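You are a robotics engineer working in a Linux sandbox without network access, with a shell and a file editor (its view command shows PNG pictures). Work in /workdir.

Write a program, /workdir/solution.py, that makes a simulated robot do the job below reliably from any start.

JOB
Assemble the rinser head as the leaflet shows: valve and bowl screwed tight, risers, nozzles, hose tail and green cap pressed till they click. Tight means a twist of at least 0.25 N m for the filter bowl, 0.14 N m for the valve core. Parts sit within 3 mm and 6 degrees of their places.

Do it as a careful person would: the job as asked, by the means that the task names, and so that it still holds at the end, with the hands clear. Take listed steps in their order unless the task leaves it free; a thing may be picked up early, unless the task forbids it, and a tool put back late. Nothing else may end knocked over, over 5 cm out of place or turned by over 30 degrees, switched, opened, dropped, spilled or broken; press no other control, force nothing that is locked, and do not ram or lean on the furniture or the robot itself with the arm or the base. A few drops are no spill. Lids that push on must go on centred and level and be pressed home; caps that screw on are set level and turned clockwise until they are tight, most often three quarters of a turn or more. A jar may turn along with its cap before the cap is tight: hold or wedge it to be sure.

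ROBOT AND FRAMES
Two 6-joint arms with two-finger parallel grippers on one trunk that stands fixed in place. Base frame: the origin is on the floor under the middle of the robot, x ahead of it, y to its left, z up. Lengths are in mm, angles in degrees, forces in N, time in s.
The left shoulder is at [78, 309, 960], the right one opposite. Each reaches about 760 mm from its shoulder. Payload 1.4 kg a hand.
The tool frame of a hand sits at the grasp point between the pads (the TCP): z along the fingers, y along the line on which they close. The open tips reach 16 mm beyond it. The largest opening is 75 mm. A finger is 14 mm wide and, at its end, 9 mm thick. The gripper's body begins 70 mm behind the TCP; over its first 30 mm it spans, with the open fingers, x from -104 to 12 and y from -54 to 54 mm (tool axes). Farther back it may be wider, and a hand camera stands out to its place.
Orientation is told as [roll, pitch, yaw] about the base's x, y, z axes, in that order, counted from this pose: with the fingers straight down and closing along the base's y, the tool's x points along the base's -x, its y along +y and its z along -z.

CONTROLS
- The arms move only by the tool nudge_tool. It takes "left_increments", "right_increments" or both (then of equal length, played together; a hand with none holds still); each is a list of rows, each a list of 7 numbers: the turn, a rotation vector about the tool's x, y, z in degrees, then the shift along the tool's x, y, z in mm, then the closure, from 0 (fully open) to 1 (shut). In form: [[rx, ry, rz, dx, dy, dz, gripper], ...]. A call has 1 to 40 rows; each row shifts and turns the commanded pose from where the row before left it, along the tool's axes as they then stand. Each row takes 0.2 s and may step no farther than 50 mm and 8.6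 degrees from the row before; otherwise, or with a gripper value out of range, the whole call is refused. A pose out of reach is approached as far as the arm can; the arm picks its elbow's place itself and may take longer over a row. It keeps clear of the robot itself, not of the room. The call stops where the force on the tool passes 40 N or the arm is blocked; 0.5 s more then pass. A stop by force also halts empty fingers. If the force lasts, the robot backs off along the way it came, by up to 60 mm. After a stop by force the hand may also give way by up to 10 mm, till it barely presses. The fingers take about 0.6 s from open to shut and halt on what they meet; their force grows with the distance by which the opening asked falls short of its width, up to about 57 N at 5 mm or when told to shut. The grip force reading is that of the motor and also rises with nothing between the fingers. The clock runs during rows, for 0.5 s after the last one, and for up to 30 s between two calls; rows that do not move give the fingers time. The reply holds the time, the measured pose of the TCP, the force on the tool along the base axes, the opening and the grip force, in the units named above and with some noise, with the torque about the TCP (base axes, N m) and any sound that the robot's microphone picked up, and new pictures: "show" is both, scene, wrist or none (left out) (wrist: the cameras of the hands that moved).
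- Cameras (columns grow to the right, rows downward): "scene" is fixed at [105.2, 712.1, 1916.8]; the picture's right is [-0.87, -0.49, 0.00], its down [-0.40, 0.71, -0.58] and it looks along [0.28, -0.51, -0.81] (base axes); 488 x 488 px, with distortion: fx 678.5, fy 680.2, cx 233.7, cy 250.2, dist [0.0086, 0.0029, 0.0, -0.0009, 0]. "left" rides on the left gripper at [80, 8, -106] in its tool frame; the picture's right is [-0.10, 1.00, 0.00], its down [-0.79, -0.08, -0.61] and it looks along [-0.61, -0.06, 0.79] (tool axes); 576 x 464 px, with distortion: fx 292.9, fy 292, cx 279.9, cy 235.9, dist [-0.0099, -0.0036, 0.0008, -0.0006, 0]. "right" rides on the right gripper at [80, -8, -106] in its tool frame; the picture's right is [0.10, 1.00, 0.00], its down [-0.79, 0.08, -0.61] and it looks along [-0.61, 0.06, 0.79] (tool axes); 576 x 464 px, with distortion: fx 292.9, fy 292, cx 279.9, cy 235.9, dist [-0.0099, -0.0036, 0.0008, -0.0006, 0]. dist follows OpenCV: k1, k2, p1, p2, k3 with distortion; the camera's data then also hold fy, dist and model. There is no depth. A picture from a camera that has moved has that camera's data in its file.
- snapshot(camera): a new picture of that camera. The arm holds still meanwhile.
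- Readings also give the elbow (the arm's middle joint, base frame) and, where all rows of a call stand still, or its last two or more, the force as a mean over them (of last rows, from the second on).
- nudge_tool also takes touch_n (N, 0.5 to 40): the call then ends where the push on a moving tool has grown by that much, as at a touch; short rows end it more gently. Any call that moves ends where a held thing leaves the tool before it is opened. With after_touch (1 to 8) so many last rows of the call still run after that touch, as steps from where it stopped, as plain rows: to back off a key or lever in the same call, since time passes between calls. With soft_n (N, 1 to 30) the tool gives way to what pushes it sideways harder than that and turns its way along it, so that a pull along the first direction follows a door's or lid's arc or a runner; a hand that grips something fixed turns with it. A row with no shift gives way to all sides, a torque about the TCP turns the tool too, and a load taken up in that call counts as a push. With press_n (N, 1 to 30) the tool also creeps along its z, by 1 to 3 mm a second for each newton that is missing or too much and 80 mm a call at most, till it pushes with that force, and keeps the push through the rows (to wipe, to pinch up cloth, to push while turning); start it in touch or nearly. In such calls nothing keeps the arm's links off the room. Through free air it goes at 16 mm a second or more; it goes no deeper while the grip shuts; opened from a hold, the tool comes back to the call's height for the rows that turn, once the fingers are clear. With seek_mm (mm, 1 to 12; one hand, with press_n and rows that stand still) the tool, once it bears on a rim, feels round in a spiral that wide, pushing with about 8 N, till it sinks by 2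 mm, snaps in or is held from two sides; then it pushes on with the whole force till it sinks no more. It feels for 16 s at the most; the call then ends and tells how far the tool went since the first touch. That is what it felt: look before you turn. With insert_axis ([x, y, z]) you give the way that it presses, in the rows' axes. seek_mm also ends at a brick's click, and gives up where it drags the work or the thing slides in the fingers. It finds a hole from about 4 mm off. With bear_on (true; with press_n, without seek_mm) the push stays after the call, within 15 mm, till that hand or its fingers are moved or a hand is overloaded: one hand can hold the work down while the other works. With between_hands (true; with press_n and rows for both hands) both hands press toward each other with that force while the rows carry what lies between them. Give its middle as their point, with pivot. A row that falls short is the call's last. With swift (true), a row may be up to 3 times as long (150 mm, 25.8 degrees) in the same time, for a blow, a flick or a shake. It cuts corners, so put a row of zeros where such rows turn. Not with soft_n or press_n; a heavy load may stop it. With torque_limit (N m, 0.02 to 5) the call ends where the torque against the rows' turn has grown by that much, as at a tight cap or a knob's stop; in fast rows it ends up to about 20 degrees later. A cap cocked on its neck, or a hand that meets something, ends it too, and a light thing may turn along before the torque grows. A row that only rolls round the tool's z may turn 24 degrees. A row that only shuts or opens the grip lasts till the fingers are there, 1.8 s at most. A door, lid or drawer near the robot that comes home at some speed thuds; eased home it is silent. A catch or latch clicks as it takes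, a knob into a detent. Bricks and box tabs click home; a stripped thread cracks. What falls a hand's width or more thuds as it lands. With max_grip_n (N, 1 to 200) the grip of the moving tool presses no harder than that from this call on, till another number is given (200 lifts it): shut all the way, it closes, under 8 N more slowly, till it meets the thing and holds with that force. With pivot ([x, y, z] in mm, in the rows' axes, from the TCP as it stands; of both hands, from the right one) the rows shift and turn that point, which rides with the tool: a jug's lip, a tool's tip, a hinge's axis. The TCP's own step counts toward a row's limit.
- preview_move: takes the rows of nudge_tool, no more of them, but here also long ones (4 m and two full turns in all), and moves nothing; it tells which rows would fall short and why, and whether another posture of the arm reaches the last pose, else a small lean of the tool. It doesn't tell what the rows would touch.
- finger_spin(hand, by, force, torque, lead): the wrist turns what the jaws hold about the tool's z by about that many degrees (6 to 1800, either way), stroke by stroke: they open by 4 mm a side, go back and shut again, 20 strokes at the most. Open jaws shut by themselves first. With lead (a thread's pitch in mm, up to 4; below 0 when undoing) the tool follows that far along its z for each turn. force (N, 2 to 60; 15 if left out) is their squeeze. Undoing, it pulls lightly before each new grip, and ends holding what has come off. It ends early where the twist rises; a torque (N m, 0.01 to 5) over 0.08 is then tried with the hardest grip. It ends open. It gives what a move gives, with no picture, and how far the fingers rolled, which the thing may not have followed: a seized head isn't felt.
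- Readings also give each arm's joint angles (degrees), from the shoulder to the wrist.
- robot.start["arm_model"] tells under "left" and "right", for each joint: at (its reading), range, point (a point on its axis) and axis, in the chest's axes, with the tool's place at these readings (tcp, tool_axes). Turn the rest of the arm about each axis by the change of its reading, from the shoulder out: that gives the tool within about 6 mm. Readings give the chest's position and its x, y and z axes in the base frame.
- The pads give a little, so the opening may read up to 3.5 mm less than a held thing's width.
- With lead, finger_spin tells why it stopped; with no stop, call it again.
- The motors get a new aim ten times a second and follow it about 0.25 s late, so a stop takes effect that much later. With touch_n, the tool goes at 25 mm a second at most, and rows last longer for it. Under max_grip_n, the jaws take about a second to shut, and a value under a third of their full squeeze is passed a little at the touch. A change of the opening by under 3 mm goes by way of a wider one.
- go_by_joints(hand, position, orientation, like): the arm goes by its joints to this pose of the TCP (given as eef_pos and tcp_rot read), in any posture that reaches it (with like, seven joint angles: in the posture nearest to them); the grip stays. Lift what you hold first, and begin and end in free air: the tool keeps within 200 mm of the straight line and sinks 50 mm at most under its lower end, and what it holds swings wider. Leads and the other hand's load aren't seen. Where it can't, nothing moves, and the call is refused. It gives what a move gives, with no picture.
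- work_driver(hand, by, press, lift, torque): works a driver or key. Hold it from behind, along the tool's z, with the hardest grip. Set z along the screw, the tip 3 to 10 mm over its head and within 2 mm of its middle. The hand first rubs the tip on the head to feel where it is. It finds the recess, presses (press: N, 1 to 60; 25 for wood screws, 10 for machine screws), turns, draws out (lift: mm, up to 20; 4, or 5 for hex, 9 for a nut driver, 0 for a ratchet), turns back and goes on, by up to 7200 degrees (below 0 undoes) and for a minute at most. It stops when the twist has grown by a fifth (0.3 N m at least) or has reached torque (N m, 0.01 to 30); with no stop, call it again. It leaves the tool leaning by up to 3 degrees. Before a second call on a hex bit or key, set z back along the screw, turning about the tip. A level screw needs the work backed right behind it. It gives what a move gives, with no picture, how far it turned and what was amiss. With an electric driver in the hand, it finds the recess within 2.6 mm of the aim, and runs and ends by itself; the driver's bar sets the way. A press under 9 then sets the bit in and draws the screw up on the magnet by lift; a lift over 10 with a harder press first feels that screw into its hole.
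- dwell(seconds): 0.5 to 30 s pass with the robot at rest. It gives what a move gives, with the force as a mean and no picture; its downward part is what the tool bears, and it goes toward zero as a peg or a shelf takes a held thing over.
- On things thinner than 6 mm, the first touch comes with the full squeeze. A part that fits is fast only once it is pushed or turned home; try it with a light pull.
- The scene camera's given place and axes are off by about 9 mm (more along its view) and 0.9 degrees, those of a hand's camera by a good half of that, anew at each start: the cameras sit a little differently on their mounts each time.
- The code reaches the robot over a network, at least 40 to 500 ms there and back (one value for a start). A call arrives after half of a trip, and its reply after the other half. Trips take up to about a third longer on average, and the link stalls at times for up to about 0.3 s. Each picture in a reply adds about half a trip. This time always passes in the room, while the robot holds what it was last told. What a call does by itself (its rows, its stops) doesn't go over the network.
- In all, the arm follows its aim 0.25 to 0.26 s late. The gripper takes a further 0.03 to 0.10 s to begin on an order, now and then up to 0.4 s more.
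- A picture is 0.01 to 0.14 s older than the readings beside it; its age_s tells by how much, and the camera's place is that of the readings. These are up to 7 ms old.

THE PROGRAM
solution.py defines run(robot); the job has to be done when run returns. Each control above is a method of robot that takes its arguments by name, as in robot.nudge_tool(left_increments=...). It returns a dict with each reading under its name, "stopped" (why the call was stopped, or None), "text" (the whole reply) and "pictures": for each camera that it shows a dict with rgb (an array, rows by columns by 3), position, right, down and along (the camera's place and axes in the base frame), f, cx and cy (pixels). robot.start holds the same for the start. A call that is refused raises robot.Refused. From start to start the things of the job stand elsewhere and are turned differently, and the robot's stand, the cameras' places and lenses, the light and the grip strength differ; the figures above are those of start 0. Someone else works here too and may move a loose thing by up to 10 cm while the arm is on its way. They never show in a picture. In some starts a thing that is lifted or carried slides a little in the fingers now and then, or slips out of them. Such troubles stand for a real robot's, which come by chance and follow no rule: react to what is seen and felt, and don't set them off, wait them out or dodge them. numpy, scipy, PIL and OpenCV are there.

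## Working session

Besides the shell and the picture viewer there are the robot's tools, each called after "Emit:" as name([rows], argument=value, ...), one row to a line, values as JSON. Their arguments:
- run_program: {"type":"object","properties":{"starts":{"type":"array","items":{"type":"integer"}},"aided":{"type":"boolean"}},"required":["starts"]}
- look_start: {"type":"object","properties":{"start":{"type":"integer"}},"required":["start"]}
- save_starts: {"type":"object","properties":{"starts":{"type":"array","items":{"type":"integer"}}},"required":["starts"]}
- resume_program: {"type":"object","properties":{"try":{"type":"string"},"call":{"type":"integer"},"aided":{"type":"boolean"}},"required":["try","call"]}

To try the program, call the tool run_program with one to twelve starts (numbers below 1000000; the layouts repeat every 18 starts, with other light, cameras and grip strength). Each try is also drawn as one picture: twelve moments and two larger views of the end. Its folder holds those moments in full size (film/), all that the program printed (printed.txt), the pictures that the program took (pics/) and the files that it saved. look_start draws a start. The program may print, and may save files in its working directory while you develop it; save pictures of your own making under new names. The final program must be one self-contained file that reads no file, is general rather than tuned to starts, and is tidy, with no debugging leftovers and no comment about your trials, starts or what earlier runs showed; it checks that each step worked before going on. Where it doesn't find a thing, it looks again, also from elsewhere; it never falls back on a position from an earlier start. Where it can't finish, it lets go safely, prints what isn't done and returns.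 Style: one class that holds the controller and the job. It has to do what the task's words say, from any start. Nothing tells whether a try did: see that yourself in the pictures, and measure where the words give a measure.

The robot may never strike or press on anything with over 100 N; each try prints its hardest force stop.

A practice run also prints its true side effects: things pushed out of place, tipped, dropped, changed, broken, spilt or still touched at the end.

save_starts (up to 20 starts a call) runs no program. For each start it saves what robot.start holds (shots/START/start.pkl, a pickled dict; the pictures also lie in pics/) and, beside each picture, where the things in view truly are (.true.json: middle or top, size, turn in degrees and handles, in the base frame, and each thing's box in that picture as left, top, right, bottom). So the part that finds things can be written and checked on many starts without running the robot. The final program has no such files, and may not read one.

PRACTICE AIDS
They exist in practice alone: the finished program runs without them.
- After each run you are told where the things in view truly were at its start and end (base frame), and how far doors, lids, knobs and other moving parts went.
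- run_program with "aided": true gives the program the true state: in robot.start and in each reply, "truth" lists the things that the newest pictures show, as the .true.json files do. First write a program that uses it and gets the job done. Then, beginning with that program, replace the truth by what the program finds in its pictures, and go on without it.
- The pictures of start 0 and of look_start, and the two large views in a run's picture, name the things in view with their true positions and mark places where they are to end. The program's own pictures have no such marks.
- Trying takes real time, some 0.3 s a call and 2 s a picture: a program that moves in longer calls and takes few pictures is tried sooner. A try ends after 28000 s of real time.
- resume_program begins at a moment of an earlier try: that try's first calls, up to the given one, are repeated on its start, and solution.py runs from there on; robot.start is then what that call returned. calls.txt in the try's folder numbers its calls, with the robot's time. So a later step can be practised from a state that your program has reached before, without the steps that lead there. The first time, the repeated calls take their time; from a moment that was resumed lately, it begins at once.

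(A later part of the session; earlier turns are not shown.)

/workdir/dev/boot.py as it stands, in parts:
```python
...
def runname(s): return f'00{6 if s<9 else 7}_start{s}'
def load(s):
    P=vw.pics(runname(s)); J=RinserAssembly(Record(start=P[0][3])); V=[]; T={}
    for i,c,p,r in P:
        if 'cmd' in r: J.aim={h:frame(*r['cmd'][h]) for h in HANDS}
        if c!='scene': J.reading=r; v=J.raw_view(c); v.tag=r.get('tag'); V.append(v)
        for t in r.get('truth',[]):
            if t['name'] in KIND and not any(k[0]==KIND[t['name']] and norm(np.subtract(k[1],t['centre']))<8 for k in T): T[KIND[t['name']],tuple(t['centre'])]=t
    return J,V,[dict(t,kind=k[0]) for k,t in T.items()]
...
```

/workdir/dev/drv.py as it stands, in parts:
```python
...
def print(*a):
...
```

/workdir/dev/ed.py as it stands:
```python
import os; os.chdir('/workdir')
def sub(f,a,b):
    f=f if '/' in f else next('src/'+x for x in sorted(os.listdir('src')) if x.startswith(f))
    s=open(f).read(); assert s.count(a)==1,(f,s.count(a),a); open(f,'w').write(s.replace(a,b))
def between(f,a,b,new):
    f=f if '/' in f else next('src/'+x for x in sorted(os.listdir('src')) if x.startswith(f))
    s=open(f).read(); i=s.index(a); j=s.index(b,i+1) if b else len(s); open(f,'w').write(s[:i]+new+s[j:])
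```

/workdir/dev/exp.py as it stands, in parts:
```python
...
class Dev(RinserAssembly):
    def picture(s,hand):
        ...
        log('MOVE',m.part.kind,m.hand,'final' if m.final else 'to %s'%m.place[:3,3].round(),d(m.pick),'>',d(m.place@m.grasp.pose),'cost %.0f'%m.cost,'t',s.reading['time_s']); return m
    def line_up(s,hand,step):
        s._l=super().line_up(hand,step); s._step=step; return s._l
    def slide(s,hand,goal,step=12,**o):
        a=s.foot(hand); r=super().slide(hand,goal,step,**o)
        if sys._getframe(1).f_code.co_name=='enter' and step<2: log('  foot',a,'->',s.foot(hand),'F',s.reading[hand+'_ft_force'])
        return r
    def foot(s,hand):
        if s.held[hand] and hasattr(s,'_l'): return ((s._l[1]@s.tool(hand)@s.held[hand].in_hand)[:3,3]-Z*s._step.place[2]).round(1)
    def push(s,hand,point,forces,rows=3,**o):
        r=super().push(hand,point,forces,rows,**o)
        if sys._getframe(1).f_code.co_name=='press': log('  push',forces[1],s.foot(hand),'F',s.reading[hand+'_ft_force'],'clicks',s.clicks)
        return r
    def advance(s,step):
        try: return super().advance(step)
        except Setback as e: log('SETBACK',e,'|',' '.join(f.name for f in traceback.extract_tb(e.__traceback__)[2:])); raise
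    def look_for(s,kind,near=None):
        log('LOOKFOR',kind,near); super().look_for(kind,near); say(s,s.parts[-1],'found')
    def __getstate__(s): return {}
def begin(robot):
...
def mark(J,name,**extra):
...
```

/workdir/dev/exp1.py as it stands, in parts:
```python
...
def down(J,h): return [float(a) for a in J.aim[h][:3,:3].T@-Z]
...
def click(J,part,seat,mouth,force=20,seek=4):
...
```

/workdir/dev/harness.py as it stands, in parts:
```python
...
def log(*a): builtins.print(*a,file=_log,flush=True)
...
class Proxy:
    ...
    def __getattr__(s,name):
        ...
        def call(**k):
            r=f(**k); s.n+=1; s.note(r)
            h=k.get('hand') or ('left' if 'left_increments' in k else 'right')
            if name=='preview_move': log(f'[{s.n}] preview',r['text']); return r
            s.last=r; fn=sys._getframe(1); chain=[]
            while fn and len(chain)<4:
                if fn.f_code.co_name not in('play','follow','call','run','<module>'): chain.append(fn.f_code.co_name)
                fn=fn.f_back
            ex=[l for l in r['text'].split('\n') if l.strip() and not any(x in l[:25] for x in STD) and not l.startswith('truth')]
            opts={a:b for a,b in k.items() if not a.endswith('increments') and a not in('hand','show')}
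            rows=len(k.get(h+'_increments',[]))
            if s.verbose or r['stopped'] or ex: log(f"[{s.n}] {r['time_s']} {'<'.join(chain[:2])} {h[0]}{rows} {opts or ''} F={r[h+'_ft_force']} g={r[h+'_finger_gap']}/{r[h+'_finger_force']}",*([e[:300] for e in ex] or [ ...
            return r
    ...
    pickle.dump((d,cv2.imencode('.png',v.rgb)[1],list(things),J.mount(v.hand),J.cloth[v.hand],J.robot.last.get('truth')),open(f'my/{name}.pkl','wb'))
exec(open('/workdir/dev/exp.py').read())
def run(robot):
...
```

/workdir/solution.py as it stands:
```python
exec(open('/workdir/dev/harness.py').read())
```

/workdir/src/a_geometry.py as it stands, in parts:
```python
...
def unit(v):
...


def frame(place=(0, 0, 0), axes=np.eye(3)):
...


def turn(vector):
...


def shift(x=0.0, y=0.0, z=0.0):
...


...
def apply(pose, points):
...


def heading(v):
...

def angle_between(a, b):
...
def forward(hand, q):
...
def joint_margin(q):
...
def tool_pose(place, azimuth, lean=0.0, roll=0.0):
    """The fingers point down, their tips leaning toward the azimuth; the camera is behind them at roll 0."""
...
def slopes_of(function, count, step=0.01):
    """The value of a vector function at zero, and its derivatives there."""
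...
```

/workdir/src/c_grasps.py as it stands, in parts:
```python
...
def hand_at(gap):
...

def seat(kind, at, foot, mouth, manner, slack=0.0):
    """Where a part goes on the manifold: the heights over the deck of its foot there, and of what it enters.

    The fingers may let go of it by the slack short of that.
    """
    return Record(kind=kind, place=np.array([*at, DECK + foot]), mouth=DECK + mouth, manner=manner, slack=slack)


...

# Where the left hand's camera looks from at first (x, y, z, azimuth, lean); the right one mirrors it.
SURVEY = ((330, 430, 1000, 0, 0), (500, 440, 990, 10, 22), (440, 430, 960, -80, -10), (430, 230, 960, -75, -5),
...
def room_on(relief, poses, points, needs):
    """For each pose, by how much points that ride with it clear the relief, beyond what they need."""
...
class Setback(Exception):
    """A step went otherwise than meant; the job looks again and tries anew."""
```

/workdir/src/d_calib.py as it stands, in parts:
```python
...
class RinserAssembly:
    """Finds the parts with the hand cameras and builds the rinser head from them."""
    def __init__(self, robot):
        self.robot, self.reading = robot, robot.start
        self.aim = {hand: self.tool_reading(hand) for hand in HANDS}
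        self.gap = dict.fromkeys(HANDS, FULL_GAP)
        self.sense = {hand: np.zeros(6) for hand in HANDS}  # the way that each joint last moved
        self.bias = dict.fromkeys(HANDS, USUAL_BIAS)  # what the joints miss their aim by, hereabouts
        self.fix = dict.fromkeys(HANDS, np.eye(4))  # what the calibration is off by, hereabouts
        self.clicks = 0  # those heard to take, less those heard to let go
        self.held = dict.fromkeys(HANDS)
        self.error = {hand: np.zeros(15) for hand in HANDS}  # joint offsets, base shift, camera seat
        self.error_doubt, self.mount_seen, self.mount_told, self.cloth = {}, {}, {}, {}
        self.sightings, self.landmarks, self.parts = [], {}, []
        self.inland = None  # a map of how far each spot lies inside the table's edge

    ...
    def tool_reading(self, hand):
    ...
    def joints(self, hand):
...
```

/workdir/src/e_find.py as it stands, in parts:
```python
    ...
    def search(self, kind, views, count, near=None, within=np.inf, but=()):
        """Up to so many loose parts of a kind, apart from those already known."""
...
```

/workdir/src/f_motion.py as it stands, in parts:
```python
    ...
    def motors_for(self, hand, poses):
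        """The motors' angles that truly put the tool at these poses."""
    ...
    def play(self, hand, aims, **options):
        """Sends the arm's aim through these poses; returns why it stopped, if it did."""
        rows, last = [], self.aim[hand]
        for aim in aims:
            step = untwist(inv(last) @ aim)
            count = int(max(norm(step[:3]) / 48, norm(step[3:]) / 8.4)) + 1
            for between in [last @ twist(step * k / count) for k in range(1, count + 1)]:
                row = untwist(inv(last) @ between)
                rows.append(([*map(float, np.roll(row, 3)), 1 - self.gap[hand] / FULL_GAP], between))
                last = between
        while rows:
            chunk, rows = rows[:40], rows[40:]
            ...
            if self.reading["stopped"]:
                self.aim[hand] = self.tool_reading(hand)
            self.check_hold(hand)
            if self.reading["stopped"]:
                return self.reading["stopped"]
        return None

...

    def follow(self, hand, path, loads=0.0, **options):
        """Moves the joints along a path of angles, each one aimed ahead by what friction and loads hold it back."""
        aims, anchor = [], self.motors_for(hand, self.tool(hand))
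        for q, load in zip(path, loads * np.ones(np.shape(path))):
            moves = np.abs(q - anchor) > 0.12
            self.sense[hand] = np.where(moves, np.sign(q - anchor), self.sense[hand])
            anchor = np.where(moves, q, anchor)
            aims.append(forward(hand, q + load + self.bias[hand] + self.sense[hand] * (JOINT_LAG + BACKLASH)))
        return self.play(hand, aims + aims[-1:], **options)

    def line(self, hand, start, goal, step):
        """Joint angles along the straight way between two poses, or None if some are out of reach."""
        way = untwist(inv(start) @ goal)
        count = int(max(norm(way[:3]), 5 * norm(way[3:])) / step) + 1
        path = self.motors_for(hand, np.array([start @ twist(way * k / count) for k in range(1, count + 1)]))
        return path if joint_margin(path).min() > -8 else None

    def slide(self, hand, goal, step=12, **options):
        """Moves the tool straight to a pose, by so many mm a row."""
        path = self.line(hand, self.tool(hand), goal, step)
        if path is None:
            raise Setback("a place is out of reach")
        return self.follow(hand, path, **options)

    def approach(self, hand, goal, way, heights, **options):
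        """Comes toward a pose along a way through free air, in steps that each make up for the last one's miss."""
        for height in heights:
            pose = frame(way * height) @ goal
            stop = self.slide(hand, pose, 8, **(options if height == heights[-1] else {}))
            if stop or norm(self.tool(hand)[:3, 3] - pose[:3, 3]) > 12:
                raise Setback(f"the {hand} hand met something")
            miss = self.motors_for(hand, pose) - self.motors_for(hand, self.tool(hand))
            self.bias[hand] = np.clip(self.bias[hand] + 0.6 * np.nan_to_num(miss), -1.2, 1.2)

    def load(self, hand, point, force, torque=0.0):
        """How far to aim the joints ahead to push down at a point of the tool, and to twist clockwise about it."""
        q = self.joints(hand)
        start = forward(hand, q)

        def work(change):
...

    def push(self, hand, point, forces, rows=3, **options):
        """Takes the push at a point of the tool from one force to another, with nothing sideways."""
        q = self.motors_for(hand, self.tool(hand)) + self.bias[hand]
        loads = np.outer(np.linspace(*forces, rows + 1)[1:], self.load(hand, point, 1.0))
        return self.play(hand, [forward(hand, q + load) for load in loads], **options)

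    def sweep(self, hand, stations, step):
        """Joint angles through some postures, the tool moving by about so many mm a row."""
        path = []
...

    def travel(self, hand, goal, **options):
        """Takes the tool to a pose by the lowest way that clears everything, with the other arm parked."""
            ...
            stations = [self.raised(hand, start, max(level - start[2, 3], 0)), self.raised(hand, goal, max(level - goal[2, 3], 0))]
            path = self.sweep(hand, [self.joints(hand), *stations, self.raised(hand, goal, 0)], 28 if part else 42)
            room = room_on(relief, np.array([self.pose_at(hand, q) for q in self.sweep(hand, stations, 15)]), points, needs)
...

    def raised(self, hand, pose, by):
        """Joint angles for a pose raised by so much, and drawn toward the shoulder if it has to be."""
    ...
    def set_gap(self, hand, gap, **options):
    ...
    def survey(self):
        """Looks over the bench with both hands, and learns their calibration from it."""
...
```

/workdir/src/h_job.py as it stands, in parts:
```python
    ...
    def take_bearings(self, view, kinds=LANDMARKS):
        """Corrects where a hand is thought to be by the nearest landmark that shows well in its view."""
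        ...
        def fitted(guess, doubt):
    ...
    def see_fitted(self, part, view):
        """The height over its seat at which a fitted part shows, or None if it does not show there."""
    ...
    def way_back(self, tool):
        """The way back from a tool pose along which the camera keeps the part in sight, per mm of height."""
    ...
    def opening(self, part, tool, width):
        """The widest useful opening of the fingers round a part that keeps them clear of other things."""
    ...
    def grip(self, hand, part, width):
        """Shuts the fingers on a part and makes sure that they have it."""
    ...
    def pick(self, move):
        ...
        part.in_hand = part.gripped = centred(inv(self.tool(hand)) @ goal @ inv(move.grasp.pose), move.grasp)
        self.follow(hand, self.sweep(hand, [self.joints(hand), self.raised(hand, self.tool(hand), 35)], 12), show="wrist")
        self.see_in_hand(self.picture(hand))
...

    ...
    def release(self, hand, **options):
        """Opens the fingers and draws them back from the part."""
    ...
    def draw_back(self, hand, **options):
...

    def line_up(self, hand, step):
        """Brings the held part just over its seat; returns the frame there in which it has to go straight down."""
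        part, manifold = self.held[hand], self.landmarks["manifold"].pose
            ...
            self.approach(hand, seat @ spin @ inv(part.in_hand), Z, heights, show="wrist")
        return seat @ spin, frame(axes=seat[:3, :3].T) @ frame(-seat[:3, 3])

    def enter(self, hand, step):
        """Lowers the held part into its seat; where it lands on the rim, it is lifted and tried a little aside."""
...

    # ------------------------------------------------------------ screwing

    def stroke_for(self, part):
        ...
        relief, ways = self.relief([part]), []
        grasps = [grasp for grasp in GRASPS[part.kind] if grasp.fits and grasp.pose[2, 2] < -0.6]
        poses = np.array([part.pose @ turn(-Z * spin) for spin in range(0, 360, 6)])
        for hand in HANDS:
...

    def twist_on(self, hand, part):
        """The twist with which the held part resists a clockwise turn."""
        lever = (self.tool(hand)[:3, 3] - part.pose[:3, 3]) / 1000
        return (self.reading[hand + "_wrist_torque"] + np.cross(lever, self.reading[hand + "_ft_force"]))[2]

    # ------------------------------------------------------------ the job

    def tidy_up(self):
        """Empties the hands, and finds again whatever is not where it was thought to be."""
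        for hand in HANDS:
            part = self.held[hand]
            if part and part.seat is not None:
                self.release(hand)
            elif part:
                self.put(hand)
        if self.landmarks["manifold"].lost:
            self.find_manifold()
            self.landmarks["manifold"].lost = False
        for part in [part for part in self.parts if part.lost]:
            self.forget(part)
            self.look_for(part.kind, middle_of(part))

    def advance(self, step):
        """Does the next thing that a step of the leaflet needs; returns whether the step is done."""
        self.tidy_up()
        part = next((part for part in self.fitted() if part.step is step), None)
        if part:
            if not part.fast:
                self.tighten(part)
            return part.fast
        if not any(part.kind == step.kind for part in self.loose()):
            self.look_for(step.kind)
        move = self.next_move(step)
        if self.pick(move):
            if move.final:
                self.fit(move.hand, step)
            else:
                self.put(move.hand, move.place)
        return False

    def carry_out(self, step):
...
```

```bash
cd /workdir
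python3 - <<'EOF'
exec(open('/workdir/dev/ed.py').read())
sub('d_calib','''        self.sense = {hand: np.zeros(6) for hand in HANDS}  # the way that each joint last moved
''','''        self.posture = {hand: self.joints(hand) for hand in HANDS}  # where the joints are meant to be
        self.sense = {hand: np.zeros(6) for hand in HANDS}  # the way that each joint last moved
        self.anchor = dict(self.posture)  # and where that took it
''')
sub('f_motion','''                self.aim[hand] = self.tool_reading(hand)
''','''                self.aim[hand] = self.tool_reading(hand)
                self.posture[hand] = self.anchor[hand] = self.joints(hand)
''')
between('f_motion','    def follow(','    def load(','''    def follow(self, hand, path, loads=0.0, **options):
        """Moves the joints along a path of angles, each one aimed ahead by what friction and loads hold it back."""
        aims = []
        for q, load in zip(np.add(path, self.bias[hand]), loads * np.ones(np.shape(path))):
            moves = np.abs(q - self.anchor[hand]) > 0.1
            self.sense[hand] = np.where(moves, np.sign(q - self.anchor[hand]), self.sense[hand])
            self.anchor[hand] = np.where(moves, q, self.anchor[hand])
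            aims.append(forward(hand, q + load + self.sense[hand] * (JOINT_LAG + BACKLASH)))
        self.posture[hand] = path[-1]
        return self.play(hand, aims + aims[-1:], **options)

    def slide(self, hand, goal, step=12, **options):
        """Moves the tool to a pose nearby, by so many mm a row."""
        return self.follow(hand, self.sweep(hand, [self.posture[hand], self.raised(hand, goal, 0)], step), **options)

    def steering(self, hand, point):
        """Joint angles per mm that shift a point of the tool, mostly by elbow and wrist, which stick least."""
        slopes = slopes_of(lambda change: apply(forward(hand, self.posture[hand] + change), point), 6)[1]
        weighted = slopes * [1e-3, 1e-3, 1, 1, 1, 1e-3]
        return weighted.T @ inv(slopes @ weighted.T + 0.02 * np.eye(3))

    def learn(self, hand, point, meant, share=0.8):
        """Makes up from now on for a share of what a point of the tool has missed its place by."""
        miss = meant - apply(self.tool(hand), point)
        if norm(miss) > 25 or norm(miss) > 10 and norm(self.reading[hand + "_ft_force"]) > 8:
            raise Setback(f"the {hand} hand met something")
        self.bias[hand] = np.clip(self.bias[hand] + share * self.steering(hand, point) @ miss, -3, 3)
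        return miss

    def approach(self, hand, goal, way, heights, **options):
        """Comes toward a pose along a way through free air, in steps that each make up for the last one's miss."""
        point = self.held[hand].in_hand[:3, 3] if self.held[hand] else np.zeros(3)
        for height in heights:
            pose = frame(way * height) @ goal
            if self.slide(hand, pose, 7, **(options if height == heights[-1] else {})):
                raise Setback(f"the {hand} hand met something")
            self.learn(hand, point, apply(pose, point))

''')
between('f_motion','    def push(','    def sweep(','''    def push(self, hand, point, forces, rows=3, **options):
        """Takes the push at a point of the tool from one force to another, with nothing sideways."""
        q = self.motors_for(hand, self.tool(hand))
        self.posture[hand], self.anchor[hand], self.bias[hand] = q, q + USUAL_BIAS, USUAL_BIAS
        loads = np.outer(np.linspace(*forces, rows + 1)[1:], self.load(hand, point, 1.0))
        return self.play(hand, [forward(hand, q + USUAL_BIAS + load) for load in loads], **options)

''')
between('f_motion','    def load(','    def push(','''    def load(self, hand, point, force):
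        """How far to aim the joints ahead to push down with a force at a point of the tool."""
        q = self.joints(hand)
        return -force * slopes_of(lambda change: apply(forward(hand, q + change), point), 6)[1][2] / STIFFNESS

''')
sub('f_motion',"self.sweep(hand, [self.joints(hand), *stations,","self.sweep(hand, [self.posture[hand], *stations,")
sub('h_job',"self.sweep(hand, [self.joints(hand), self.raised(hand, self.tool(hand), 35)], 12)","self.sweep(hand, [self.posture[hand], self.raised(hand, goal, 35)], 12)")
between('c_grasps','def seat(','# Where the left','''def seat(kind, at, foot, mouth, manner, slack=0.0, twist_needed=0.0):
    """Where a part goes on the manifold: the heights over the deck of its foot there, and of what it enters.

    The fingers may let go of it by the slack short of that.
    """
    return Record(kind=kind, place=np.array([*at, DECK + foot]), mouth=DECK + mouth, manner=manner, slack=slack,
                  twist_needed=twist_needed)


LEAFLET = (*(seat("riser", port, -12.6, 1.8, "click") for port in RISER_PORTS),
           seat("bar", (0, 46), 35.4, 47.4, "rest"),
           *(seat("nozzle", (x, 46), 53.6, 61.4, "click", 1.5) for x in sorted(BAR_HOLES, key=abs, reverse=True)),
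           seat("seal", NECK, 0, 11, "rest", 5),
           seat("cartridge", NECK, -0.6, 14.4, "rest"),
           seat("bowl", NECK, 7.4, 11, "screw", twist_needed=0.25),
           seat("core", VALVE_BOSS, -4.6, 6.3, "screw", twist_needed=0.14),
           seat("cap", VALVE_BOSS, 21.9, 31.4, "click"),
           seat("tail", HOSE_PORT, -11.6, 1.8, "click"))
THREAD_DEPTH, THREAD_TURN = 4.0, 1150  # about how far the screwed parts sink, and over how many degrees
STIFF_FITS = ("nozzle", "cap")  # these have to be pushed from their mouths on
POKE_GAP = {"riser": 8.0, "tail": 4.0}  # the fingertips press on a tube's wall, not into its bore

''')
between('h_job','    def enter(','    # ------------------------------------------------------------ screwing','''    def dip(self, hand, level, steering, spot, depths):
        """Lifts the held part and lowers it at a spot from one depth to another, always in the same way.

        Spot and depths count from where its foot is in the level posture. The joints all come from the same side each
        time, so friction holds them back by the same amount.
        """
        top, bottom = (level + steering @ (spot - Z * depth) for depth in depths)
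        aside = np.eye(6)[4] * np.copysign(1.0, steering[4, 2])
        lifted = self.posture[hand] + steering[:, 2] * (np.linalg.pinv(steering) @ (top - self.posture[hand]))[2]
        high = top + 6 * steering[:, 2]
        self.follow(hand, [lifted, high + aside, high + aside, (high + top + aside) / 2,
                           *np.linspace(top, bottom, int(np.ptp(depths) / 1.5) + 2)])

    def enter(self, hand, step):
        """Lowers the held part into its seat; where it lands on the rim, it is lifted and tried a little aside."""
        part, clicks = self.held[hand], self.clicks
        stance, foot = self.line_up(hand, step), part.in_hand[:3, 3]
        mouth, depth = apply(stance, Z * step.mouth), step.mouth - step.place[2] - step.slack
        self.slide(hand, shift(z=step.mouth + 7) @ stance @ inv(part.in_hand), 4)
        steering = self.steering(hand, foot)
        level = self.posture[hand] - 7 * steering[:, 2]
        for height, share in ((7, 1), (5, 0.7), (4, 0.5), (4, 0.5)):
            self.dip(hand, level, steering, np.zeros(3), (-height - 4, -height))
            if norm(self.learn(hand, foot, mouth + Z * height, share)[:2]) < 0.9 and height < 7:
                break

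        def sunk():
            return mouth[2] - apply(self.tool(hand), foot)[2]

        for spot in likely_misses(self.tool(hand)[:3, 0]):
            bias = self.bias[hand]
            self.dip(hand, level, steering, spot, (-3, min(depth + 2.5, 6.5)))
            if step.kind in STIFF_FITS:
                self.press(hand, clicks + 1, 14)
            elif sunk() > 2 and depth > 4:
                self.follow(hand, np.linspace(self.posture[hand], level + steering @ (spot - Z * (depth + 4)), 8))
            if self.clicks > clicks or sunk() > 0.62 * depth:
                return
            self.bias[hand], self.posture[hand] = bias, level + steering @ spot
        self.follow(hand, np.linspace(self.posture[hand], level + 25 * steering[:, 2], 4))
        raise Setback(f"the {part.kind} does not find its way in")

    def press(self, hand, clicks, most, point=None):
        """Pushes down ever harder, till so many clicks have taken; ends pushing lightly, since a pull undoes them."""
        point, last = self.held[hand].in_hand[:3, 3] if point is None else point, 3
        for force in range(9, most + 1, 5):
            stop, last = self.push(hand, point, (last, force), 4), force
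            if stop or self.clicks >= clicks:
                break
        self.push(hand, point, (min(last, 14), 4), 3)

    def fit(self, hand, step):
        """Takes the held part to its seat, clicks it home if it is that sort, and looks whether it sits there."""
        part = self.held[hand]
        self.enter(hand, step)
        part.step, part.seat, part.turned = step, step.place.copy(), 0.0
        part.pose = self.landmarks["manifold"].pose @ frame(part.seat)
        if step.kind == "bar" or self.clicks < len(self.clicking()):
            self.press(hand, len(self.clicking()), 19)
        else:
            self.push(hand, part.in_hand[:3, 3], (4, 3), 1)
        self.release(hand, show="wrist")
        view = self.picture(hand)
        self.take_bearings(view, ["manifold"])
        if self.see_fitted(part, view) is None and (step.manner != "click" or self.clicks < len(self.clicking())):
            part.step, part.seat, part.lost = None, None, True
            raise Setback(f"the {part.kind} did not stay in its seat")

    def clicking(self):
        """The fitted parts that have to click, the newest first."""
        parts = [part for part in self.fitted() if part.step.manner == "click"]
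        return sorted(parts, key=lambda part: [step is part.step for step in LEAFLET].index(True), reverse=True)

    def poke(self, part, most):
        """Presses a fitted part home with the fingertips, by way of the bar if that covers it."""
        top, gap = part.seat + Z * HEIGHT[part.kind], POKE_GAP.get(part.kind, 0.0)
        for bar in (other for other in self.fitted() if other.kind == "bar" and part.kind == "riser"):
            top, gap = bar.seat + [np.copysign(50, top[0]), 0, HEIGHT["bar"]], 0.0
        top, relief, ways = apply(self.landmarks["manifold"].pose, top), self.relief(), []
        for hand, swing, lean in itertools.product(HANDS, range(-105, 106, 15), range(-20, 46, 5)):
            tip = np.array([np.clip(-lean / 3, -4, 4), 0, 14.5])
            tool = tool_pose(top, heading(top - SHOULDER[hand]) + swing, lean) @ frame(-tip)
            margin = joint_margin(self.motors_for(hand, np.array([tool, shift(z=40) @ tool]))).min()
            if margin > 1:
                room = room_on(relief, (shift(z=4) @ tool)[None], hand_at(gap)[8:], HAND[8:, 3])[0]
                ways.append(((lean / 12) ** 2 + abs(swing) / 60 + 12 / margin + max(5 - room, 0) ** 2, hand, tool, tip))
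        if not ways:
            raise Setback(f"no finger reaches the {part.kind}")
        _, hand, tool, tip = min(ways, key=lambda way: way[0])
        self.gap[hand] = 40.0
        self.travel(hand, shift(z=45) @ tool, show="wrist")
        self.take_bearings(self.picture(hand), ["manifold"])
        self.gap[hand] = gap
        self.approach(hand, tool, Z, (28, 16, 9))
        self.slide(hand, shift(z=-3) @ tool, 2.5)
        if abs(apply(self.tool(hand), tip)[2] - top[2] - 2) < 7:
            self.press(hand, len(self.clicking()), most, tip)
        self.follow(hand, self.sweep(hand, [self.posture[hand], self.raised(hand, tool, 45)], 12))

    def secure(self):
        """Presses the parts that click, one after another, till all their clicks have taken."""
        parts = self.clicking()
        suspects = parts[:1] + sorted(parts[1:], key=lambda part: part.kind != "riser")
        for most, part in itertools.product((19, 29), suspects):
            if self.clicks < len(parts):
                self.poke(part, most)
        return self.clicks >= len(parts)

''')
sub('h_job',"        return seat @ spin, frame(axes=seat[:3, :3].T) @ frame(-seat[:3, 3])","        return seat @ spin")
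sub('h_job',"returns the frame there in which it has to go straight down.","returns its pose there, but at the table's height.")
sub('h_job',"mouth, depth = apply(stance, Z * step.mouth),","mouth, depth = stance[:3, 3] + Z * step.mouth,")
sub('c_grasps','''# Where the left''','''
def likely_misses(ahead, count=22):
    """Offsets at which to try a seat in turn, each the likeliest one left; sight errs most in the way ahead."""
    span = np.arange(-7, 7.1, 0.5)
    spots = np.stack(np.meshgrid(span, span, 0.0), -1).reshape(-1, 3)
    along = spots @ unit(ahead * [1, 1, 0])
    belief = (1 + along ** 2 / 9 + (norm(spots, axis=1) ** 2 - along ** 2) / 5) ** -3
    catches = 0.9 / (1 + (norm(spots[:, None] - spots, axis=-1) / 1.4) ** 5)
    for _ in range(count):
        best = (catches @ belief).argmax()
        belief *= 1 - catches[best]
        yield spots[best]


# Where the left''')
between('h_job','    def twist_on(','    # ------------------------------------------------------------ the job','''    def twist_on(self, hand, part):
        """The twist with which the held part resists a clockwise turn."""
        lever = (self.tool(hand)[:3, 3] - part.pose[:3, 3]) / 1000
        return (self.reading[hand + "_wrist_torque"] + np.cross(lever, self.reading[hand + "_ft_force"]))[2]

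    def stroke(self, hand, tools, strains):
        """Turns the held part through the tool poses, step by step once it resists; returns whether it is tight.

        It is when the twist is well over what is needed, or stays over it while the fingers slip.
        """
        part, path = self.held[hand], self.motors_for(hand, tools)
        load, needed = self.load(hand, part.in_hand[:3, 3], 4), part.step.twist_needed
        at, wary = 0, 3 * bool(strains)
        while at < len(path) - 1:
            if wary:
                at, wary = at + 1, wary - 1
                self.follow(hand, path[at:at + 1], load)
                reached = at
            elif self.follow(hand, path[at + 1:], load, torque_limit=0.25):
                reached, wary = norm(tools[:, :3, 1] - self.tool(hand)[:3, 1], axis=1).argmin(), 4
            else:
                reached = len(path) - 1
            at, strain = max(at, reached), self.twist_on(hand, part)
            if strain > 0.15:
                strains.append(strain)
                wary = 3
            elif not wary:
                strains.clear()
            if strain > 1.6 * needed + 0.14 or sum(past > needed + 0.1 for past in strains) > 7:
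                break
        else:
            part.turned += STROKE_STEP * at
            return False
        part.turned += STROKE_STEP * at
        return True

    def tighten(self, part):
        """Screws a part down stroke by stroke till it is tight."""
        hand, grasp, tools = self.stroke_for(part)
        tools, way, strains = tools @ np.eye(4), self.way_back(tools[0]), []
        self.gap[hand] = opening = self.opening(part, tools[0], grasp.width)
        self.travel(hand, frame(way * 55) @ tools[0], show="wrist")
        self.take_bearings(self.picture(hand), ["manifold"])
        self.approach(hand, tools[0], way, (30, 12, 4))
        start = part.seat[2]
        while part.turned < 1.8 * THREAD_TURN:
            lowered = shift(z=part.seat[2] - start) @ tools
            self.approach(hand, lowered[0], Z, (0, 0))
            self.grip(hand, part, grasp.width)
            tight = self.stroke(hand, lowered, strains)
            part.seat = part.step.place - Z * THREAD_DEPTH * (1 if tight else min(part.turned / THREAD_TURN, 1))
            part.pose = self.landmarks["manifold"].pose @ frame(part.seat)
            bias = self.bias[hand]
            self.push(hand, part.in_hand[:3, 3], (3, 0), 2)
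            if tight:
                self.release(hand)
                if part.turned < THREAD_TURN / 2:
                    raise Setback(f"the {part.kind} jams before it is home")
                part.tight = True
                return
            self.held[hand], self.bias[hand] = None, bias
            self.set_gap(hand, opening)
            self.follow(hand, self.motors_for(hand, lowered[::-3]))
        self.draw_back(hand)
        part.step, part.seat = None, None
        raise Setback(f"the {part.kind} does not take its thread")

''')
sub('h_job',"tools, way, strains = tools @ np.eye(4), self.way_back(tools[0]), []","way, strains = self.way_back(tools[0]), []")
sub('h_job',"for spin in range(0, 360, 6)])","for spin in range(0, 360, STROKE_STEP)])")
sub('h_job',"grasps = [grasp for grasp in GRASPS[part.kind] if grasp.fits and grasp.pose[2, 2] < -0.6]","""grasps = [grasp for grasp in GRASPS[part.kind]
                  if grasp.fits and grasp.pose[2, 2] < -0.6 and apply(grasp.pose, 16 * Z)[2] > 16.5]""")
sub('c_grasps',"STIFF_FITS =","STROKE_STEP = 6\nSTIFF_FITS =")
sub('h_job',"part.step, part.seat, part.turned = step, step.place.copy(), 0.0","part.step, part.seat, part.turned, part.tight = step, step.place.copy(), 0.0, False")
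sub('h_job','''            if not part.fast:
                self.tighten(part)
            return part.fast
''','''            if step.manner == "screw" and not part.tight:
                self.tighten(part)
            self.secure()
            return True
''')
open('src/h_job.py','a').write('''
    def take_stock(self):
        """Looks over the bench and finds the manifold and the parts."""
        views = self.survey()
        if "manifold" not in self.landmarks:
            raise Setback("the manifold is nowhere to be seen")
        for kind, count in PARTS.items():
            self.parts += self.search(kind, views, count)

    def finish(self):
        """Lets go of whatever is held, and takes both hands clear."""
        for hand in HANDS:
            try:
                if self.held[hand]:
                    (self.put if self.held[hand].seat is None else self.release)(hand)
                self.travel(hand, PARK[hand])
            except Setback as setback:
                print(f"The {hand} hand is not clear: {setback}.")

    def work(self):
        """Does the job, and tells how far it got."""
        steps = list(LEAFLET)
        try:
            self.take_stock()
            while steps:
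                self.carry_out(steps[0])
                steps.pop(0)
        except Setback as setback:
            print(f"Stopped: {setback}. Not fitted: {', '.join(step.kind for step in steps)}.")
        self.finish()
        if self.clicks < len(self.clicking()):
            print(f"Only {self.clicks} of {len(self.clicking())} parts were heard to click.")
        elif not steps:
            print("The rinser head is assembled.")


def run(robot):
    RinserAssembly(robot).work()
''')
EOF
python3 - <<'EOF'
exec(open('/workdir/dev/ed.py').read())
between('dev/exp.py','    def line_up(','    def advance(','''    def line_up(s,hand,step):
        s._l=super().line_up(hand,step); s._step=step; s._dips=[]; return s._l
    def foot(s,hand):
        if s.held[hand] and hasattr(s,'_l'): return ((s.tool(hand)@s.held[hand].in_hand)[:3,3]-s._l[:3,3]-Z*s._step.mouth).round(1)
    def dip(s,hand,level,steering,spot,depths):
        super().dip(hand,level,steering,spot,depths); s._dips.append(('r' if depths[1]<0 else '')+str((s.foot(hand)-spot).round(1)).replace('  ',' ')+('@%s'%spot[:2] if spot.any() else ''))
    def enter(s,hand,step):
        try: super().enter(hand,step)
        finally: log('  ENTER',step.kind,'tries',sum(d[0]!='r' for d in getattr(s,'_dips',[])),*getattr(s,'_dips',[])[:9],'end',s.foot(hand))
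    def press(s,hand,clicks,most,point=None):
        n=s.robot.n; super().press(hand,clicks,most,point); log('  press',9+5*(s.robot.n-n-2),s.foot(hand),'clicks',s.clicks,'/',clicks)
    def poke(s,part,most):
        log('POKE',part.kind,part.seat[0],most); super().poke(part,most)
    def stroke_for(s,part):
        r=super().stroke_for(part); log('STROKE',r[0],len(r[2])*6,'lean',angle_between(-r[2][0][:3,2],Z).round(),r[1].pose[:3,3]); return r
    def stroke(s,hand,tools,strains):
        n=s.robot.n; off=(s.tool(hand)-tools[0])[:3,3].round(1); r=super().stroke(hand,tools,strains); log('  stroke',s.held[hand].turned,'off',off,'calls',s.robot.n-n,np.round(strains,2),r); return r
''')
sub('dev/harness.py',"if s.verbose or r['stopped'] or ex:","if s.verbose or (r['stopped'] and 'torque' not in r['stopped']) or any('heard' in e for e in ex):")
EOF
cat > dev/exp_now.py <<'EOF'
def experiment(robot):
    J=begin(robot)
    try:
        for i,step in enumerate(LEAFLET):
            if any(p.step is step and (step.manner!='screw' or p.tight) for p in J.fitted()): continue
            J.carry_out(step); mark(J,f'step {i}')
    except Setback as e: log('GAVE UP',e)
    J.finish(); log('END clicks',J.clicks,'t',J.reading['time_s'])
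EOF
rm cache/ck/*; python3 -c "exec(open('/workdir/dev/boot.py').read()); print([s[:2] for s in likely_misses(X)])"
```

```text
[array([0., 0.]), array([-1.5,  0. ]), array([1.5, 0. ]), array([0. , 1.5]), array([ 0. , -1.5]), array([-3.,  0.]), array([3., 0.]), array([-2.,  2.]), array([ 2., -2.]), array([2., 2.]), array([-2., -2.]), array([ 0., -3.]), array([0., 3.]), array([4.5, 0. ]), array([-4.5,  0. ]), array([-3.5,  2. ]), array([ 3.5, -2. ]), array([-3.5, -2.5]), array([3.5, 2.5]), array([0., 0.]), array([-2.,  4.]), array([ 2., -4.])]
```

Emit:
run_program(starts=[0,3,4,8,13,16], aided=true)

```text
start 0: the program ran to its end; ended at 2783 s after 617 calls; force stops 0; side effects: none; picture: runs/017_start0/film.png
truly, at the start (base frame, mm): rinser manifold middle [489.0, -247.0, 760.0], turned 141.0 degrees; bowl seal middle [490.0, 140.0, 759.0], turned -90.0 degrees; filter cartridge middle [517.0, 373.0, 770.0], turned 96.0 degrees; spray bar middle [560.0, 182.0, 762.0], turned -90.0 degrees; filter bowl middle [645.0, -52.0, 772.0], turned 45.0 degrees; hose tail middle [454.0, 352.0, 763.0], turned 88.0 degrees; valve core middle [564.0, 11.0, 769.0], turned 35.0 degrees; valve cap middle [648.0, 102.0, 750.0], turned 176.0 degrees; riser pipe middle [566.0, 58.0, 779.0], turned -80.0 degrees; riser pipe middle [442.0, -35.0, 770.0], turned -158.0 degrees; spray nozzle middle [441.0, 73.0, 762.0], turned -9.0 degrees; spray nozzle middle [613.0, 185.0, 753.0], turned -125.0 degrees; spray nozzle middle [473.0, -81.0, 753.0], turned -157.0 degrees; spray nozzle middle [380.0, -82.0, 753.0], turned -130.0 degrees; rinser parts board middle [490.0, 140.0, 753.0], turned -90.0 degrees
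truly, at the end (base frame, mm): rinser manifold middle [489.0, -247.0, 760.0], turned 141.0 degrees; bowl seal middle [490.0, 140.0, 759.0], turned -90.0 degrees; filter cartridge middle [517.0, 373.0, 770.0], turned 96.0 degrees; spray bar middle [460.0, -283.0, 813.0], turned -39.0 degrees; filter bowl middle [645.0, -52.0, 772.0], turned 45.0 degrees; hose tail middle [454.0, 352.0, 763.0], turned 88.0 degrees; valve core middle [564.0, 11.0, 769.0], turned 35.0 degrees; valve cap middle [648.0, 102.0, 750.0], turned 176.0 degrees; riser pipe middle [413.0, -245.0, 782.0], turned -108.0 degrees; riser pipe middle [507.0, -320.0, 782.0], turned 169.0 degrees; spray nozzle middle [479.0, -299.0, 831.0], turned -9.0 degrees; spray nozzle middle [437.0, -268.0, 835.0], turned 135.0 degrees; spray nozzle middle [401.0, -236.0, 831.0], turned -178.0 degrees; spray nozzle middle [519.0, -330.0, 831.0], turned -169.0 degrees

start 3: the program ran to its end; ended at 526 s after 203 calls; force stops 0; side effects: none; picture: runs/017_start3/film.png
truly, at the start (base frame, mm): rinser manifold middle [432.0, -364.0, 760.0], turned -101.0 degrees; bowl seal middle [490.0, 90.0, 759.0], turned -90.0 degrees; filter cartridge middle [587.0, -228.0, 770.0], turned -119.0 degrees; spray bar middle [664.0, 156.0, 753.0], turned 88.0 degrees; filter bowl middle [564.0, 49.0, 781.0], turned -113.0 degrees; hose tail middle [607.0, -83.0, 763.0], turned -56.0 degrees; valve core middle [399.0, -79.0, 760.0], turned -143.0 degrees; valve cap middle [439.0, -152.0, 750.0], turned -104.0 degrees; riser pipe middle [496.0, 288.0, 770.0], turned 14.0 degrees; riser pipe middle [626.0, -30.0, 770.0], turned 156.0 degrees; spray nozzle middle [415.0, 305.0, 753.0], turned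 -73.0 degrees; spray nozzle middle [475.0, -78.0, 753.0], turned -114.0 degrees; spray nozzle middle [407.0, 263.0, 753.0], turned 14.0 degrees; spray nozzle middle [533.0, 172.0, 762.0], turned -5.0 degrees; rinser parts board middle [490.0, 90.0, 753.0], turned -90.0 degrees
truly, at the end (base frame, mm): rinser manifold middle [432.0, -363.0, 760.0], turned -101.0 degrees; bowl seal middle [490.0, 90.0, 759.0], turned -90.0 degrees; filter cartridge middle [587.0, -228.0, 770.0], turned -119.0 degrees; spray bar middle [530.0, -178.0, 753.0], turned 36.0 degrees; filter bowl middle [564.0, 49.0, 781.0], turned -113.0 degrees; hose tail middle [607.0, -83.0, 763.0], turned -56.0 degrees; valve core middle [399.0, -79.0, 760.0], turned -143.0 degrees; valve cap middle [439.0, -152.0, 750.0], turned -104.0 degrees; riser pipe middle [466.0, -431.0, 782.0], turned 43.0 degrees; riser pipe middle [489.0, -313.0, 782.0], turned -141.0 degrees; spray nozzle middle [415.0, 305.0, 753.0], turned -73.0 degrees; spray nozzle middle [475.0, -78.0, 753.0], turned -114.0 degrees; spray nozzle middle [533.0, 172.0, 762.0], turned -5.0 degrees

start 4: the program ran to its end; ended at 909 s after 336 calls; force stops 0; side effects: none; picture: runs/017_start4/film.png
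truly, at the start (base frame, mm): rinser manifold middle [496.0, -275.0, 760.0], turned -92.0 degrees; bowl seal middle [490.0, 90.0, 759.0], turned -90.0 degrees; filter cartridge middle [469.0, -84.0, 770.0], turned -96.0 degrees; spray bar middle [560.0, 132.0, 762.0], turned -90.0 degrees; filter bowl middle [579.0, -20.0, 781.0], turned -145.0 degrees; hose tail middle [380.0, -210.0, 763.0], turned 102.0 degrees; valve core middle [609.0, -178.0, 760.0], turned 126.0 degrees; valve cap middle [507.0, -25.0, 759.0], turned 172.0 degrees; riser pipe middle [372.0, -41.0, 770.0], turned 176.0 degrees; riser pipe middle [471.0, 301.0, 770.0], turned 100.0 degrees; spray nozzle middle [522.0, 221.0, 762.0], turned 124.0 degrees; spray nozzle middle [605.0, 81.0, 753.0], turned 69.0 degrees; spray nozzle middle [444.0, -10.0, 762.0], turned -29.0 degrees; spray nozzle middle [473.0, 265.0, 753.0], turned -172.0 degrees; rinser parts board middle [490.0, 90.0, 753.0], turned -90.0 degrees
truly, at the end (base frame, mm): rinser manifold middle [496.0, -275.0, 760.0], turned -92.0 degrees; bowl seal middle [491.0, 90.0, 759.0], turned -90.0 degrees; filter cartridge middle [469.0, -84.0, 770.0], turned -96.0 degrees; spray bar middle [542.0, -276.0, 813.0], turned 88.0 degrees; filter bowl middle [581.0, -20.0, 781.0], turned -145.0 degrees; hose tail middle [380.0, -210.0, 763.0], turned 102.0 degrees; valve core middle [609.0, -178.0, 760.0], turned 126.0 degrees; valve cap middle [508.0, -25.0, 759.0], turned 172.0 degrees; riser pipe middle [545.0, -216.0, 782.0], turned -146.0 degrees; riser pipe middle [540.0, -336.0, 782.0], turned -29.0 degrees; spray nozzle middle [467.0, 25.0, 758.0], turned -50.0 degrees; spray nozzle middle [539.0, -351.0, 831.0], turned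 -136.0 degrees; spray nozzle middle [545.0, -202.0, 832.0], turned -119.0 degrees; spray nozzle middle [543.0, -251.0, 832.0], turned 130.0 degrees

start 8: the program ran to its end; ended at 833 s after 249 calls; force stops 0; side effects: none; picture: runs/017_start8/film.png
truly, at the start (base frame, mm): rinser manifold middle [548.0, -301.0, 760.0], turned -173.0 degrees; bowl seal middle [490.0, 40.0, 759.0], turned -90.0 degrees; filter cartridge middle [371.0, 228.0, 770.0], turned 127.0 degrees; spray bar middle [522.0, 211.0, 753.0], turned 0.0 degrees; filter bowl middle [470.0, -58.0, 781.0], turned -82.0 degrees; hose tail middle [373.0, -242.0, 763.0], turned 150.0 degrees; valve core middle [633.0, -72.0, 760.0], turned 133.0 degrees; valve cap middle [377.0, -183.0, 750.0], turned -161.0 degrees; riser pipe middle [623.0, 152.0, 770.0], turned -29.0 degrees; riser pipe middle [633.0, -21.0, 770.0], turned -54.0 degrees; spray nozzle middle [523.0, -28.0, 762.0], turned 74.0 degrees; spray nozzle middle [374.0, 6.0, 753.0], turned -51.0 degrees; spray nozzle middle [556.0, 143.0, 762.0], turned -122.0 degrees; spray nozzle middle [486.0, 146.0, 762.0], turned 154.0 degrees; rinser parts board middle [490.0, 40.0, 753.0], turned -90.0 degrees
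truly, at the end (base frame, mm): rinser manifold middle [548.0, -301.0, 760.0], turned -173.0 degrees; bowl seal middle [490.0, 40.0, 759.0], turned -90.0 degrees; filter cartridge middle [371.0, 228.0, 770.0], turned 127.0 degrees; spray bar middle [558.0, -342.0, 820.0], turned -174.0 degrees; filter bowl middle [477.0, -61.0, 781.0], turned -87.0 degrees; hose tail middle [373.0, -242.0, 763.0], turned 150.0 degrees; valve core middle [633.0, -72.0, 760.0], turned 133.0 degrees; valve cap middle [377.0, -183.0, 750.0], turned -161.0 degrees; riser pipe middle [493.0, -354.0, 783.0], turned 172.0 degrees; riser pipe middle [614.0, -338.0, 783.0], turned -81.0 degrees; spray nozzle middle [523.0, -28.0, 762.0], turned 74.0 degrees; spray nozzle middle [632.0, -332.0, 832.0], turned -61.0 degrees; spray nozzle middle [556.0, 143.0, 762.0], turned -122.0 degrees; spray nozzle middle [486.0, 146.0, 762.0], turned 154.0 degrees

start 13: the program ran to its end; ended at 1976 s after 465 calls; force stops 0; side effects: rn jet2 on the floor; picture: runs/017_start13/film.png
truly, at the start (base frame, mm): rinser manifold middle [474.0, -157.0, 760.0], turned -11.0 degrees; bowl seal middle [490.0, 190.0, 759.0], turned -90.0 degrees; filter cartridge middle [643.0, -63.0, 770.0], turned 131.0 degrees; spray bar middle [560.0, 232.0, 762.0], turned -90.0 degrees; filter bowl middle [643.0, 200.0, 772.0], turned -130.0 degrees; hose tail middle [480.0, 396.0, 763.0], turned -7.0 degrees; valve core middle [613.0, 78.0, 760.0], turned 152.0 degrees; valve cap middle [430.0, -12.0, 750.0], turned -77.0 degrees; riser pipe middle [599.0, 1.0, 770.0], turned -22.0 degrees; riser pipe middle [495.0, -7.0, 770.0], turned 119.0 degrees; spray nozzle middle [535.0,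 109.0, 762.0], turned 90.0 degrees; spray nozzle middle [473.0, 303.0, 762.0], turned -72.0 degrees; spray nozzle middle [554.0, 367.0, 753.0], turned -127.0 degrees; spray nozzle middle [610.0, 301.0, 753.0], turned -16.0 degrees; rinser parts board middle [490.0, 190.0, 753.0], turned -90.0 degrees
truly, at the end (base frame, mm): rinser manifold middle [474.0, -157.0, 760.0], turned -11.0 degrees; bowl seal middle [490.0, 190.0, 759.0], turned -90.0 degrees; filter cartridge middle [643.0, -63.0, 770.0], turned 131.0 degrees; spray bar middle [457.0, -45.0, 795.0], turned 66.0 degrees; filter bowl middle [643.0, 200.0, 772.0], turned -130.0 degrees; hose tail middle [480.0, 396.0, 763.0], turned -7.0 degrees; valve core middle [613.0, 78.0, 760.0], turned 152.0 degrees; valve cap middle [427.0, -12.0, 750.0], turned -70.0 degrees; riser pipe middle [542.0, -124.0, 783.0], turned -20.0 degrees; riser pipe middle [427.0, -99.0, 783.0], turned 168.0 degrees; spray nozzle middle [439.0, -104.0, 840.0], turned 114.0 degrees; spray nozzle middle [166.0, -109.0, 55.0], turned -94.0 degrees; spray nozzle middle [210.0, -106.0, 9.0], turned -124.0 degrees; spray nozzle middle [143.0, 70.0, 57.0], turned -170.0 degrees; rinser parts board middle [490.0, 190.0, 753.0], turned -90.0 degrees

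start 16: the program ran to its end; ended at 1071 s after 373 calls; force stops 0; side effects: none; picture: runs/017_start16/film.png
truly, at the start (base frame, mm): rinser manifold middle [516.0, -320.0, 760.0], turned -94.0 degrees; bowl seal middle [513.0, 56.0, 759.0], turned -94.0 degrees; filter cartridge middle [524.0, -134.0, 770.0], turned 49.0 degrees; spray bar middle [585.0, 93.0, 762.0], turned -94.0 degrees; filter bowl middle [683.0, 124.0, 772.0], turned 87.0 degrees; hose tail middle [530.0, 183.0, 772.0], turned 115.0 degrees; valve core middle [621.0, -134.0, 760.0], turned -12.0 degrees; valve cap middle [671.0, 28.0, 750.0], turned -65.0 degrees; riser pipe middle [435.0, 281.0, 770.0], turned 134.0 degrees; riser pipe middle [504.0, 293.0, 770.0], turned 127.0 degrees; spray nozzle middle [572.0, -75.0, 762.0], turned 92.0 degrees; spray nozzle middle [481.0, -53.0, 762.0], turned 134.0 degrees; spray nozzle middle [491.0, 253.0, 753.0], turned 132.0 degrees; spray nozzle middle [645.0, -214.0, 753.0], turned -92.0 degrees; rinser parts board middle [513.0, 56.0, 753.0], turned -94.0 degrees
truly, at the end (base frame, mm): rinser manifold middle [557.0, -323.0, 760.0], turned -76.0 degrees; bowl seal middle [517.0, 57.0, 759.0], turned -93.0 degrees; filter cartridge middle [504.0, -65.0, 779.0], turned 60.0 degrees; spray bar middle [521.0, 60.0, 774.0], turned -100.0 degrees; filter bowl middle [683.0, 124.0, 772.0], turned 87.0 degrees; hose tail middle [531.0, 185.0, 772.0], turned 115.0 degrees; valve core middle [621.0, -134.0, 760.0], turned -12.0 degrees; valve cap middle [671.0, 28.0, 750.0], turned -65.0 degrees; riser pipe middle [587.0, -253.0, 782.0], turned 73.0 degrees; riser pipe middle [819.0, -399.0, 748.0], turned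 -10.0 degrees; spray nozzle middle [534.0, 134.0, 792.0], turned -29.0 degrees; spray nozzle middle [508.0, -14.0, 793.0], turned -41.0 degrees; spray nozzle middle [694.0, -426.0, 749.0], turned 169.0 degrees; spray nozzle middle [645.0, -214.0, 753.0], turned -92.0 degrees
```

```bash
cd /workdir; cat > dev/brief.sh <<'EOF'
#!/bin/bash
# usage: brief.sh RUNPREFIX [pattern]
for d in /workdir/runs/$1*; do echo "== $(basename $d)"; grep -E "${2:-SETBACK|GAVE|END|LOOKFOR|POKE|Error|Traceback|FOUND|GAP|thud|crack|stopped}" $d/log.txt | sed 's/ g=[0-9./]* / /' | cut -c1-${3:-150} | head -${4:-14}; echo -n "tries:"; grep ENTER $d/log.txt | awk '{printf " %s%s",substr($2,1,3),$4}'; echo; done
EOF
chmod +x dev/brief.sh; dev/brief.sh 017
```

```text
== 017_start0
FOUND 13 []
POKE nozzle 75.0 19
POKE riser 60.0 19
POKE riser -60.0 19
POKE nozzle -25.0 19
SETBACK the nozzle did not stay in its seat | fit
LOOKFOR nozzle [ 439.6  -267.89  830.7 ]
SETBACK a nozzle is nowhere to be seen | tidy_up look_for look_for
LOOKFOR nozzle None
SETBACK a nozzle is nowhere to be seen | look_for look_for
LOOKFOR nozzle None
SETBACK a nozzle is nowhere to be seen | look_for look_for
LOOKFOR nozzle None
SETBACK a nozzle is nowhere to be seen | look_for look_for
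tries: ris1 ris1 bar1 noz1 noz1 noz1 noz1
== 017_start13
FOUND 13 []
POKE riser 60.0 19
SETBACK the nozzle did not stay in its seat | fit
LOOKFOR nozzle [408.61 -97.4  830.7 ]
SETBACK a nozzle is nowhere to be seen | tidy_up look_for look_for
SETBACK the left hand met something | fit enter enter learn
SETBACK the nozzle sits awry in the fingers | fit enter enter line_up line_up
[229] 719.5 set_gap<release r2  F=[-0.3, -0.1, 2.6] heard: snap, thud
SETBACK the nozzle did not stay in its seat | fit
LOOKFOR nozzle [408.61 -97.4  830.7 ]
[254] 792.4 set_gap<release l2  F=[0.6, 0.0, 4.9] heard: thud
SETBACK the nozzle did not stay in its seat | fit
LOOKFOR nozzle [408.61 -97.4  830.7 ]
SETBACK a nozzle is nowhere to be seen | tidy_up look_for look_for
tries: ris1 ris1 bar1 noz2 noz0 noz0 noz8 noz1 noz1 noz1
== 017_start16
FOUND 13 []
SETBACK the fingers met something beside the bar | pick
SETBACK the left hand met something | pick approach learn
  ## GAP bar err [-2.6  0.3 -0.1] tilt 0.0/0 yaw -93.0 
  ## GAP cap err [-0.9 -0.7  0.8] tilt 0.0/0 yaw -65.0 
  ## GAP nozzle err [-0.6 -0.8 -0.7] tilt 0.0/0 yaw 92.0 
  ## GAP tail err [-0.5 -0.3 -0. ] tilt 0.0/0 yaw 115.0 
LOOKFOR bar [584.44  92.28 761.89]
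LOOKFOR cap [670.13  27.32 750.78]
LOOKFOR nozzle [571.44 -75.8  761.27]
LOOKFOR tail [529.49 182.74 771.97]
POKE riser 60.0 19
POKE riser -60.0 19
POKE nozzle -75.0 19
tries: ris1 ris1 bar1 noz1 noz1 noz13 noz13
== 017_start3
FOUND 13 []
SETBACK the riser does not find its way in | fit enter enter
POKE riser -60.0 19
SETBACK the bar does not find its way in | fit enter enter
SETBACK the right hand met something | pick approach learn
SETBACK the right hand met something | pick approach learn
SETBACK the right hand met something | pick approach learn
SETBACK the right hand met something | pick approach learn
SETBACK the right hand met something | pick approach learn
SETBACK the right hand met something | pick approach learn
[198] 510.5 slide<approach r6  F=[4.4, 1.8, 4.4] stopped in row 6 (right hand): the arm was blocked (hand on something outside); the commanded pose is
SETBACK the right hand met something | pick approach
GAVE UP the right hand met something
END clicks 2 t 526.0
tries: ris22 ris1 ris1 bar22
== 017_start4
FOUND 13 []
POKE nozzle -75.0 19
POKE riser 60.0 19
POKE riser -60.0 19
POKE nozzle 75.0 19
POKE riser 60.0 19
GAVE UP it takes too many moves
END clicks 5 t 908.9
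tries: ris1 ris1 bar1 noz1 noz1 noz3
== 017_start8
FOUND 12 []
SETBACK the fingers met something beside the riser | pick
SETBACK the riser does not find its way in | fit enter enter
[177] 495.1 push<press r4  F=[1.2, 0.3, 5.8] stopped in row 4 (right hand): the arm was blocked (hand on something outside); the commanded pose is now
SETBACK the nozzle did not stay in its seat | fit
LOOKFOR nozzle [ 626.83 -339.17  830.7 ]
SETBACK a nozzle is nowhere to be seen | tidy_up look_for look_for
  ## GAP nozzle err [ 1.7 -0.5 -1.4] tilt 0.0/0 yaw 74.0 
LOOKFOR nozzle [524.72 -28.51 760.56]
  ## GAP nozzle err [ 2.2 -2.  -0.9] tilt 0.0/0 yaw 74.0 
LOOKFOR nozzle [525.21 -30.04 761.14]
  ## GAP nozzle err [ 2.2 -2.1 -0.9] tilt 0.0/0 yaw 74.0 
LOOKFOR nozzle [525.22 -30.05 761.12]
  ## GAP nozzle err [ 2.1 -2.  -0.7] tilt 0.0/0 yaw 74.0 
tries: ris22 ris1 ris4 bar1 noz1
```

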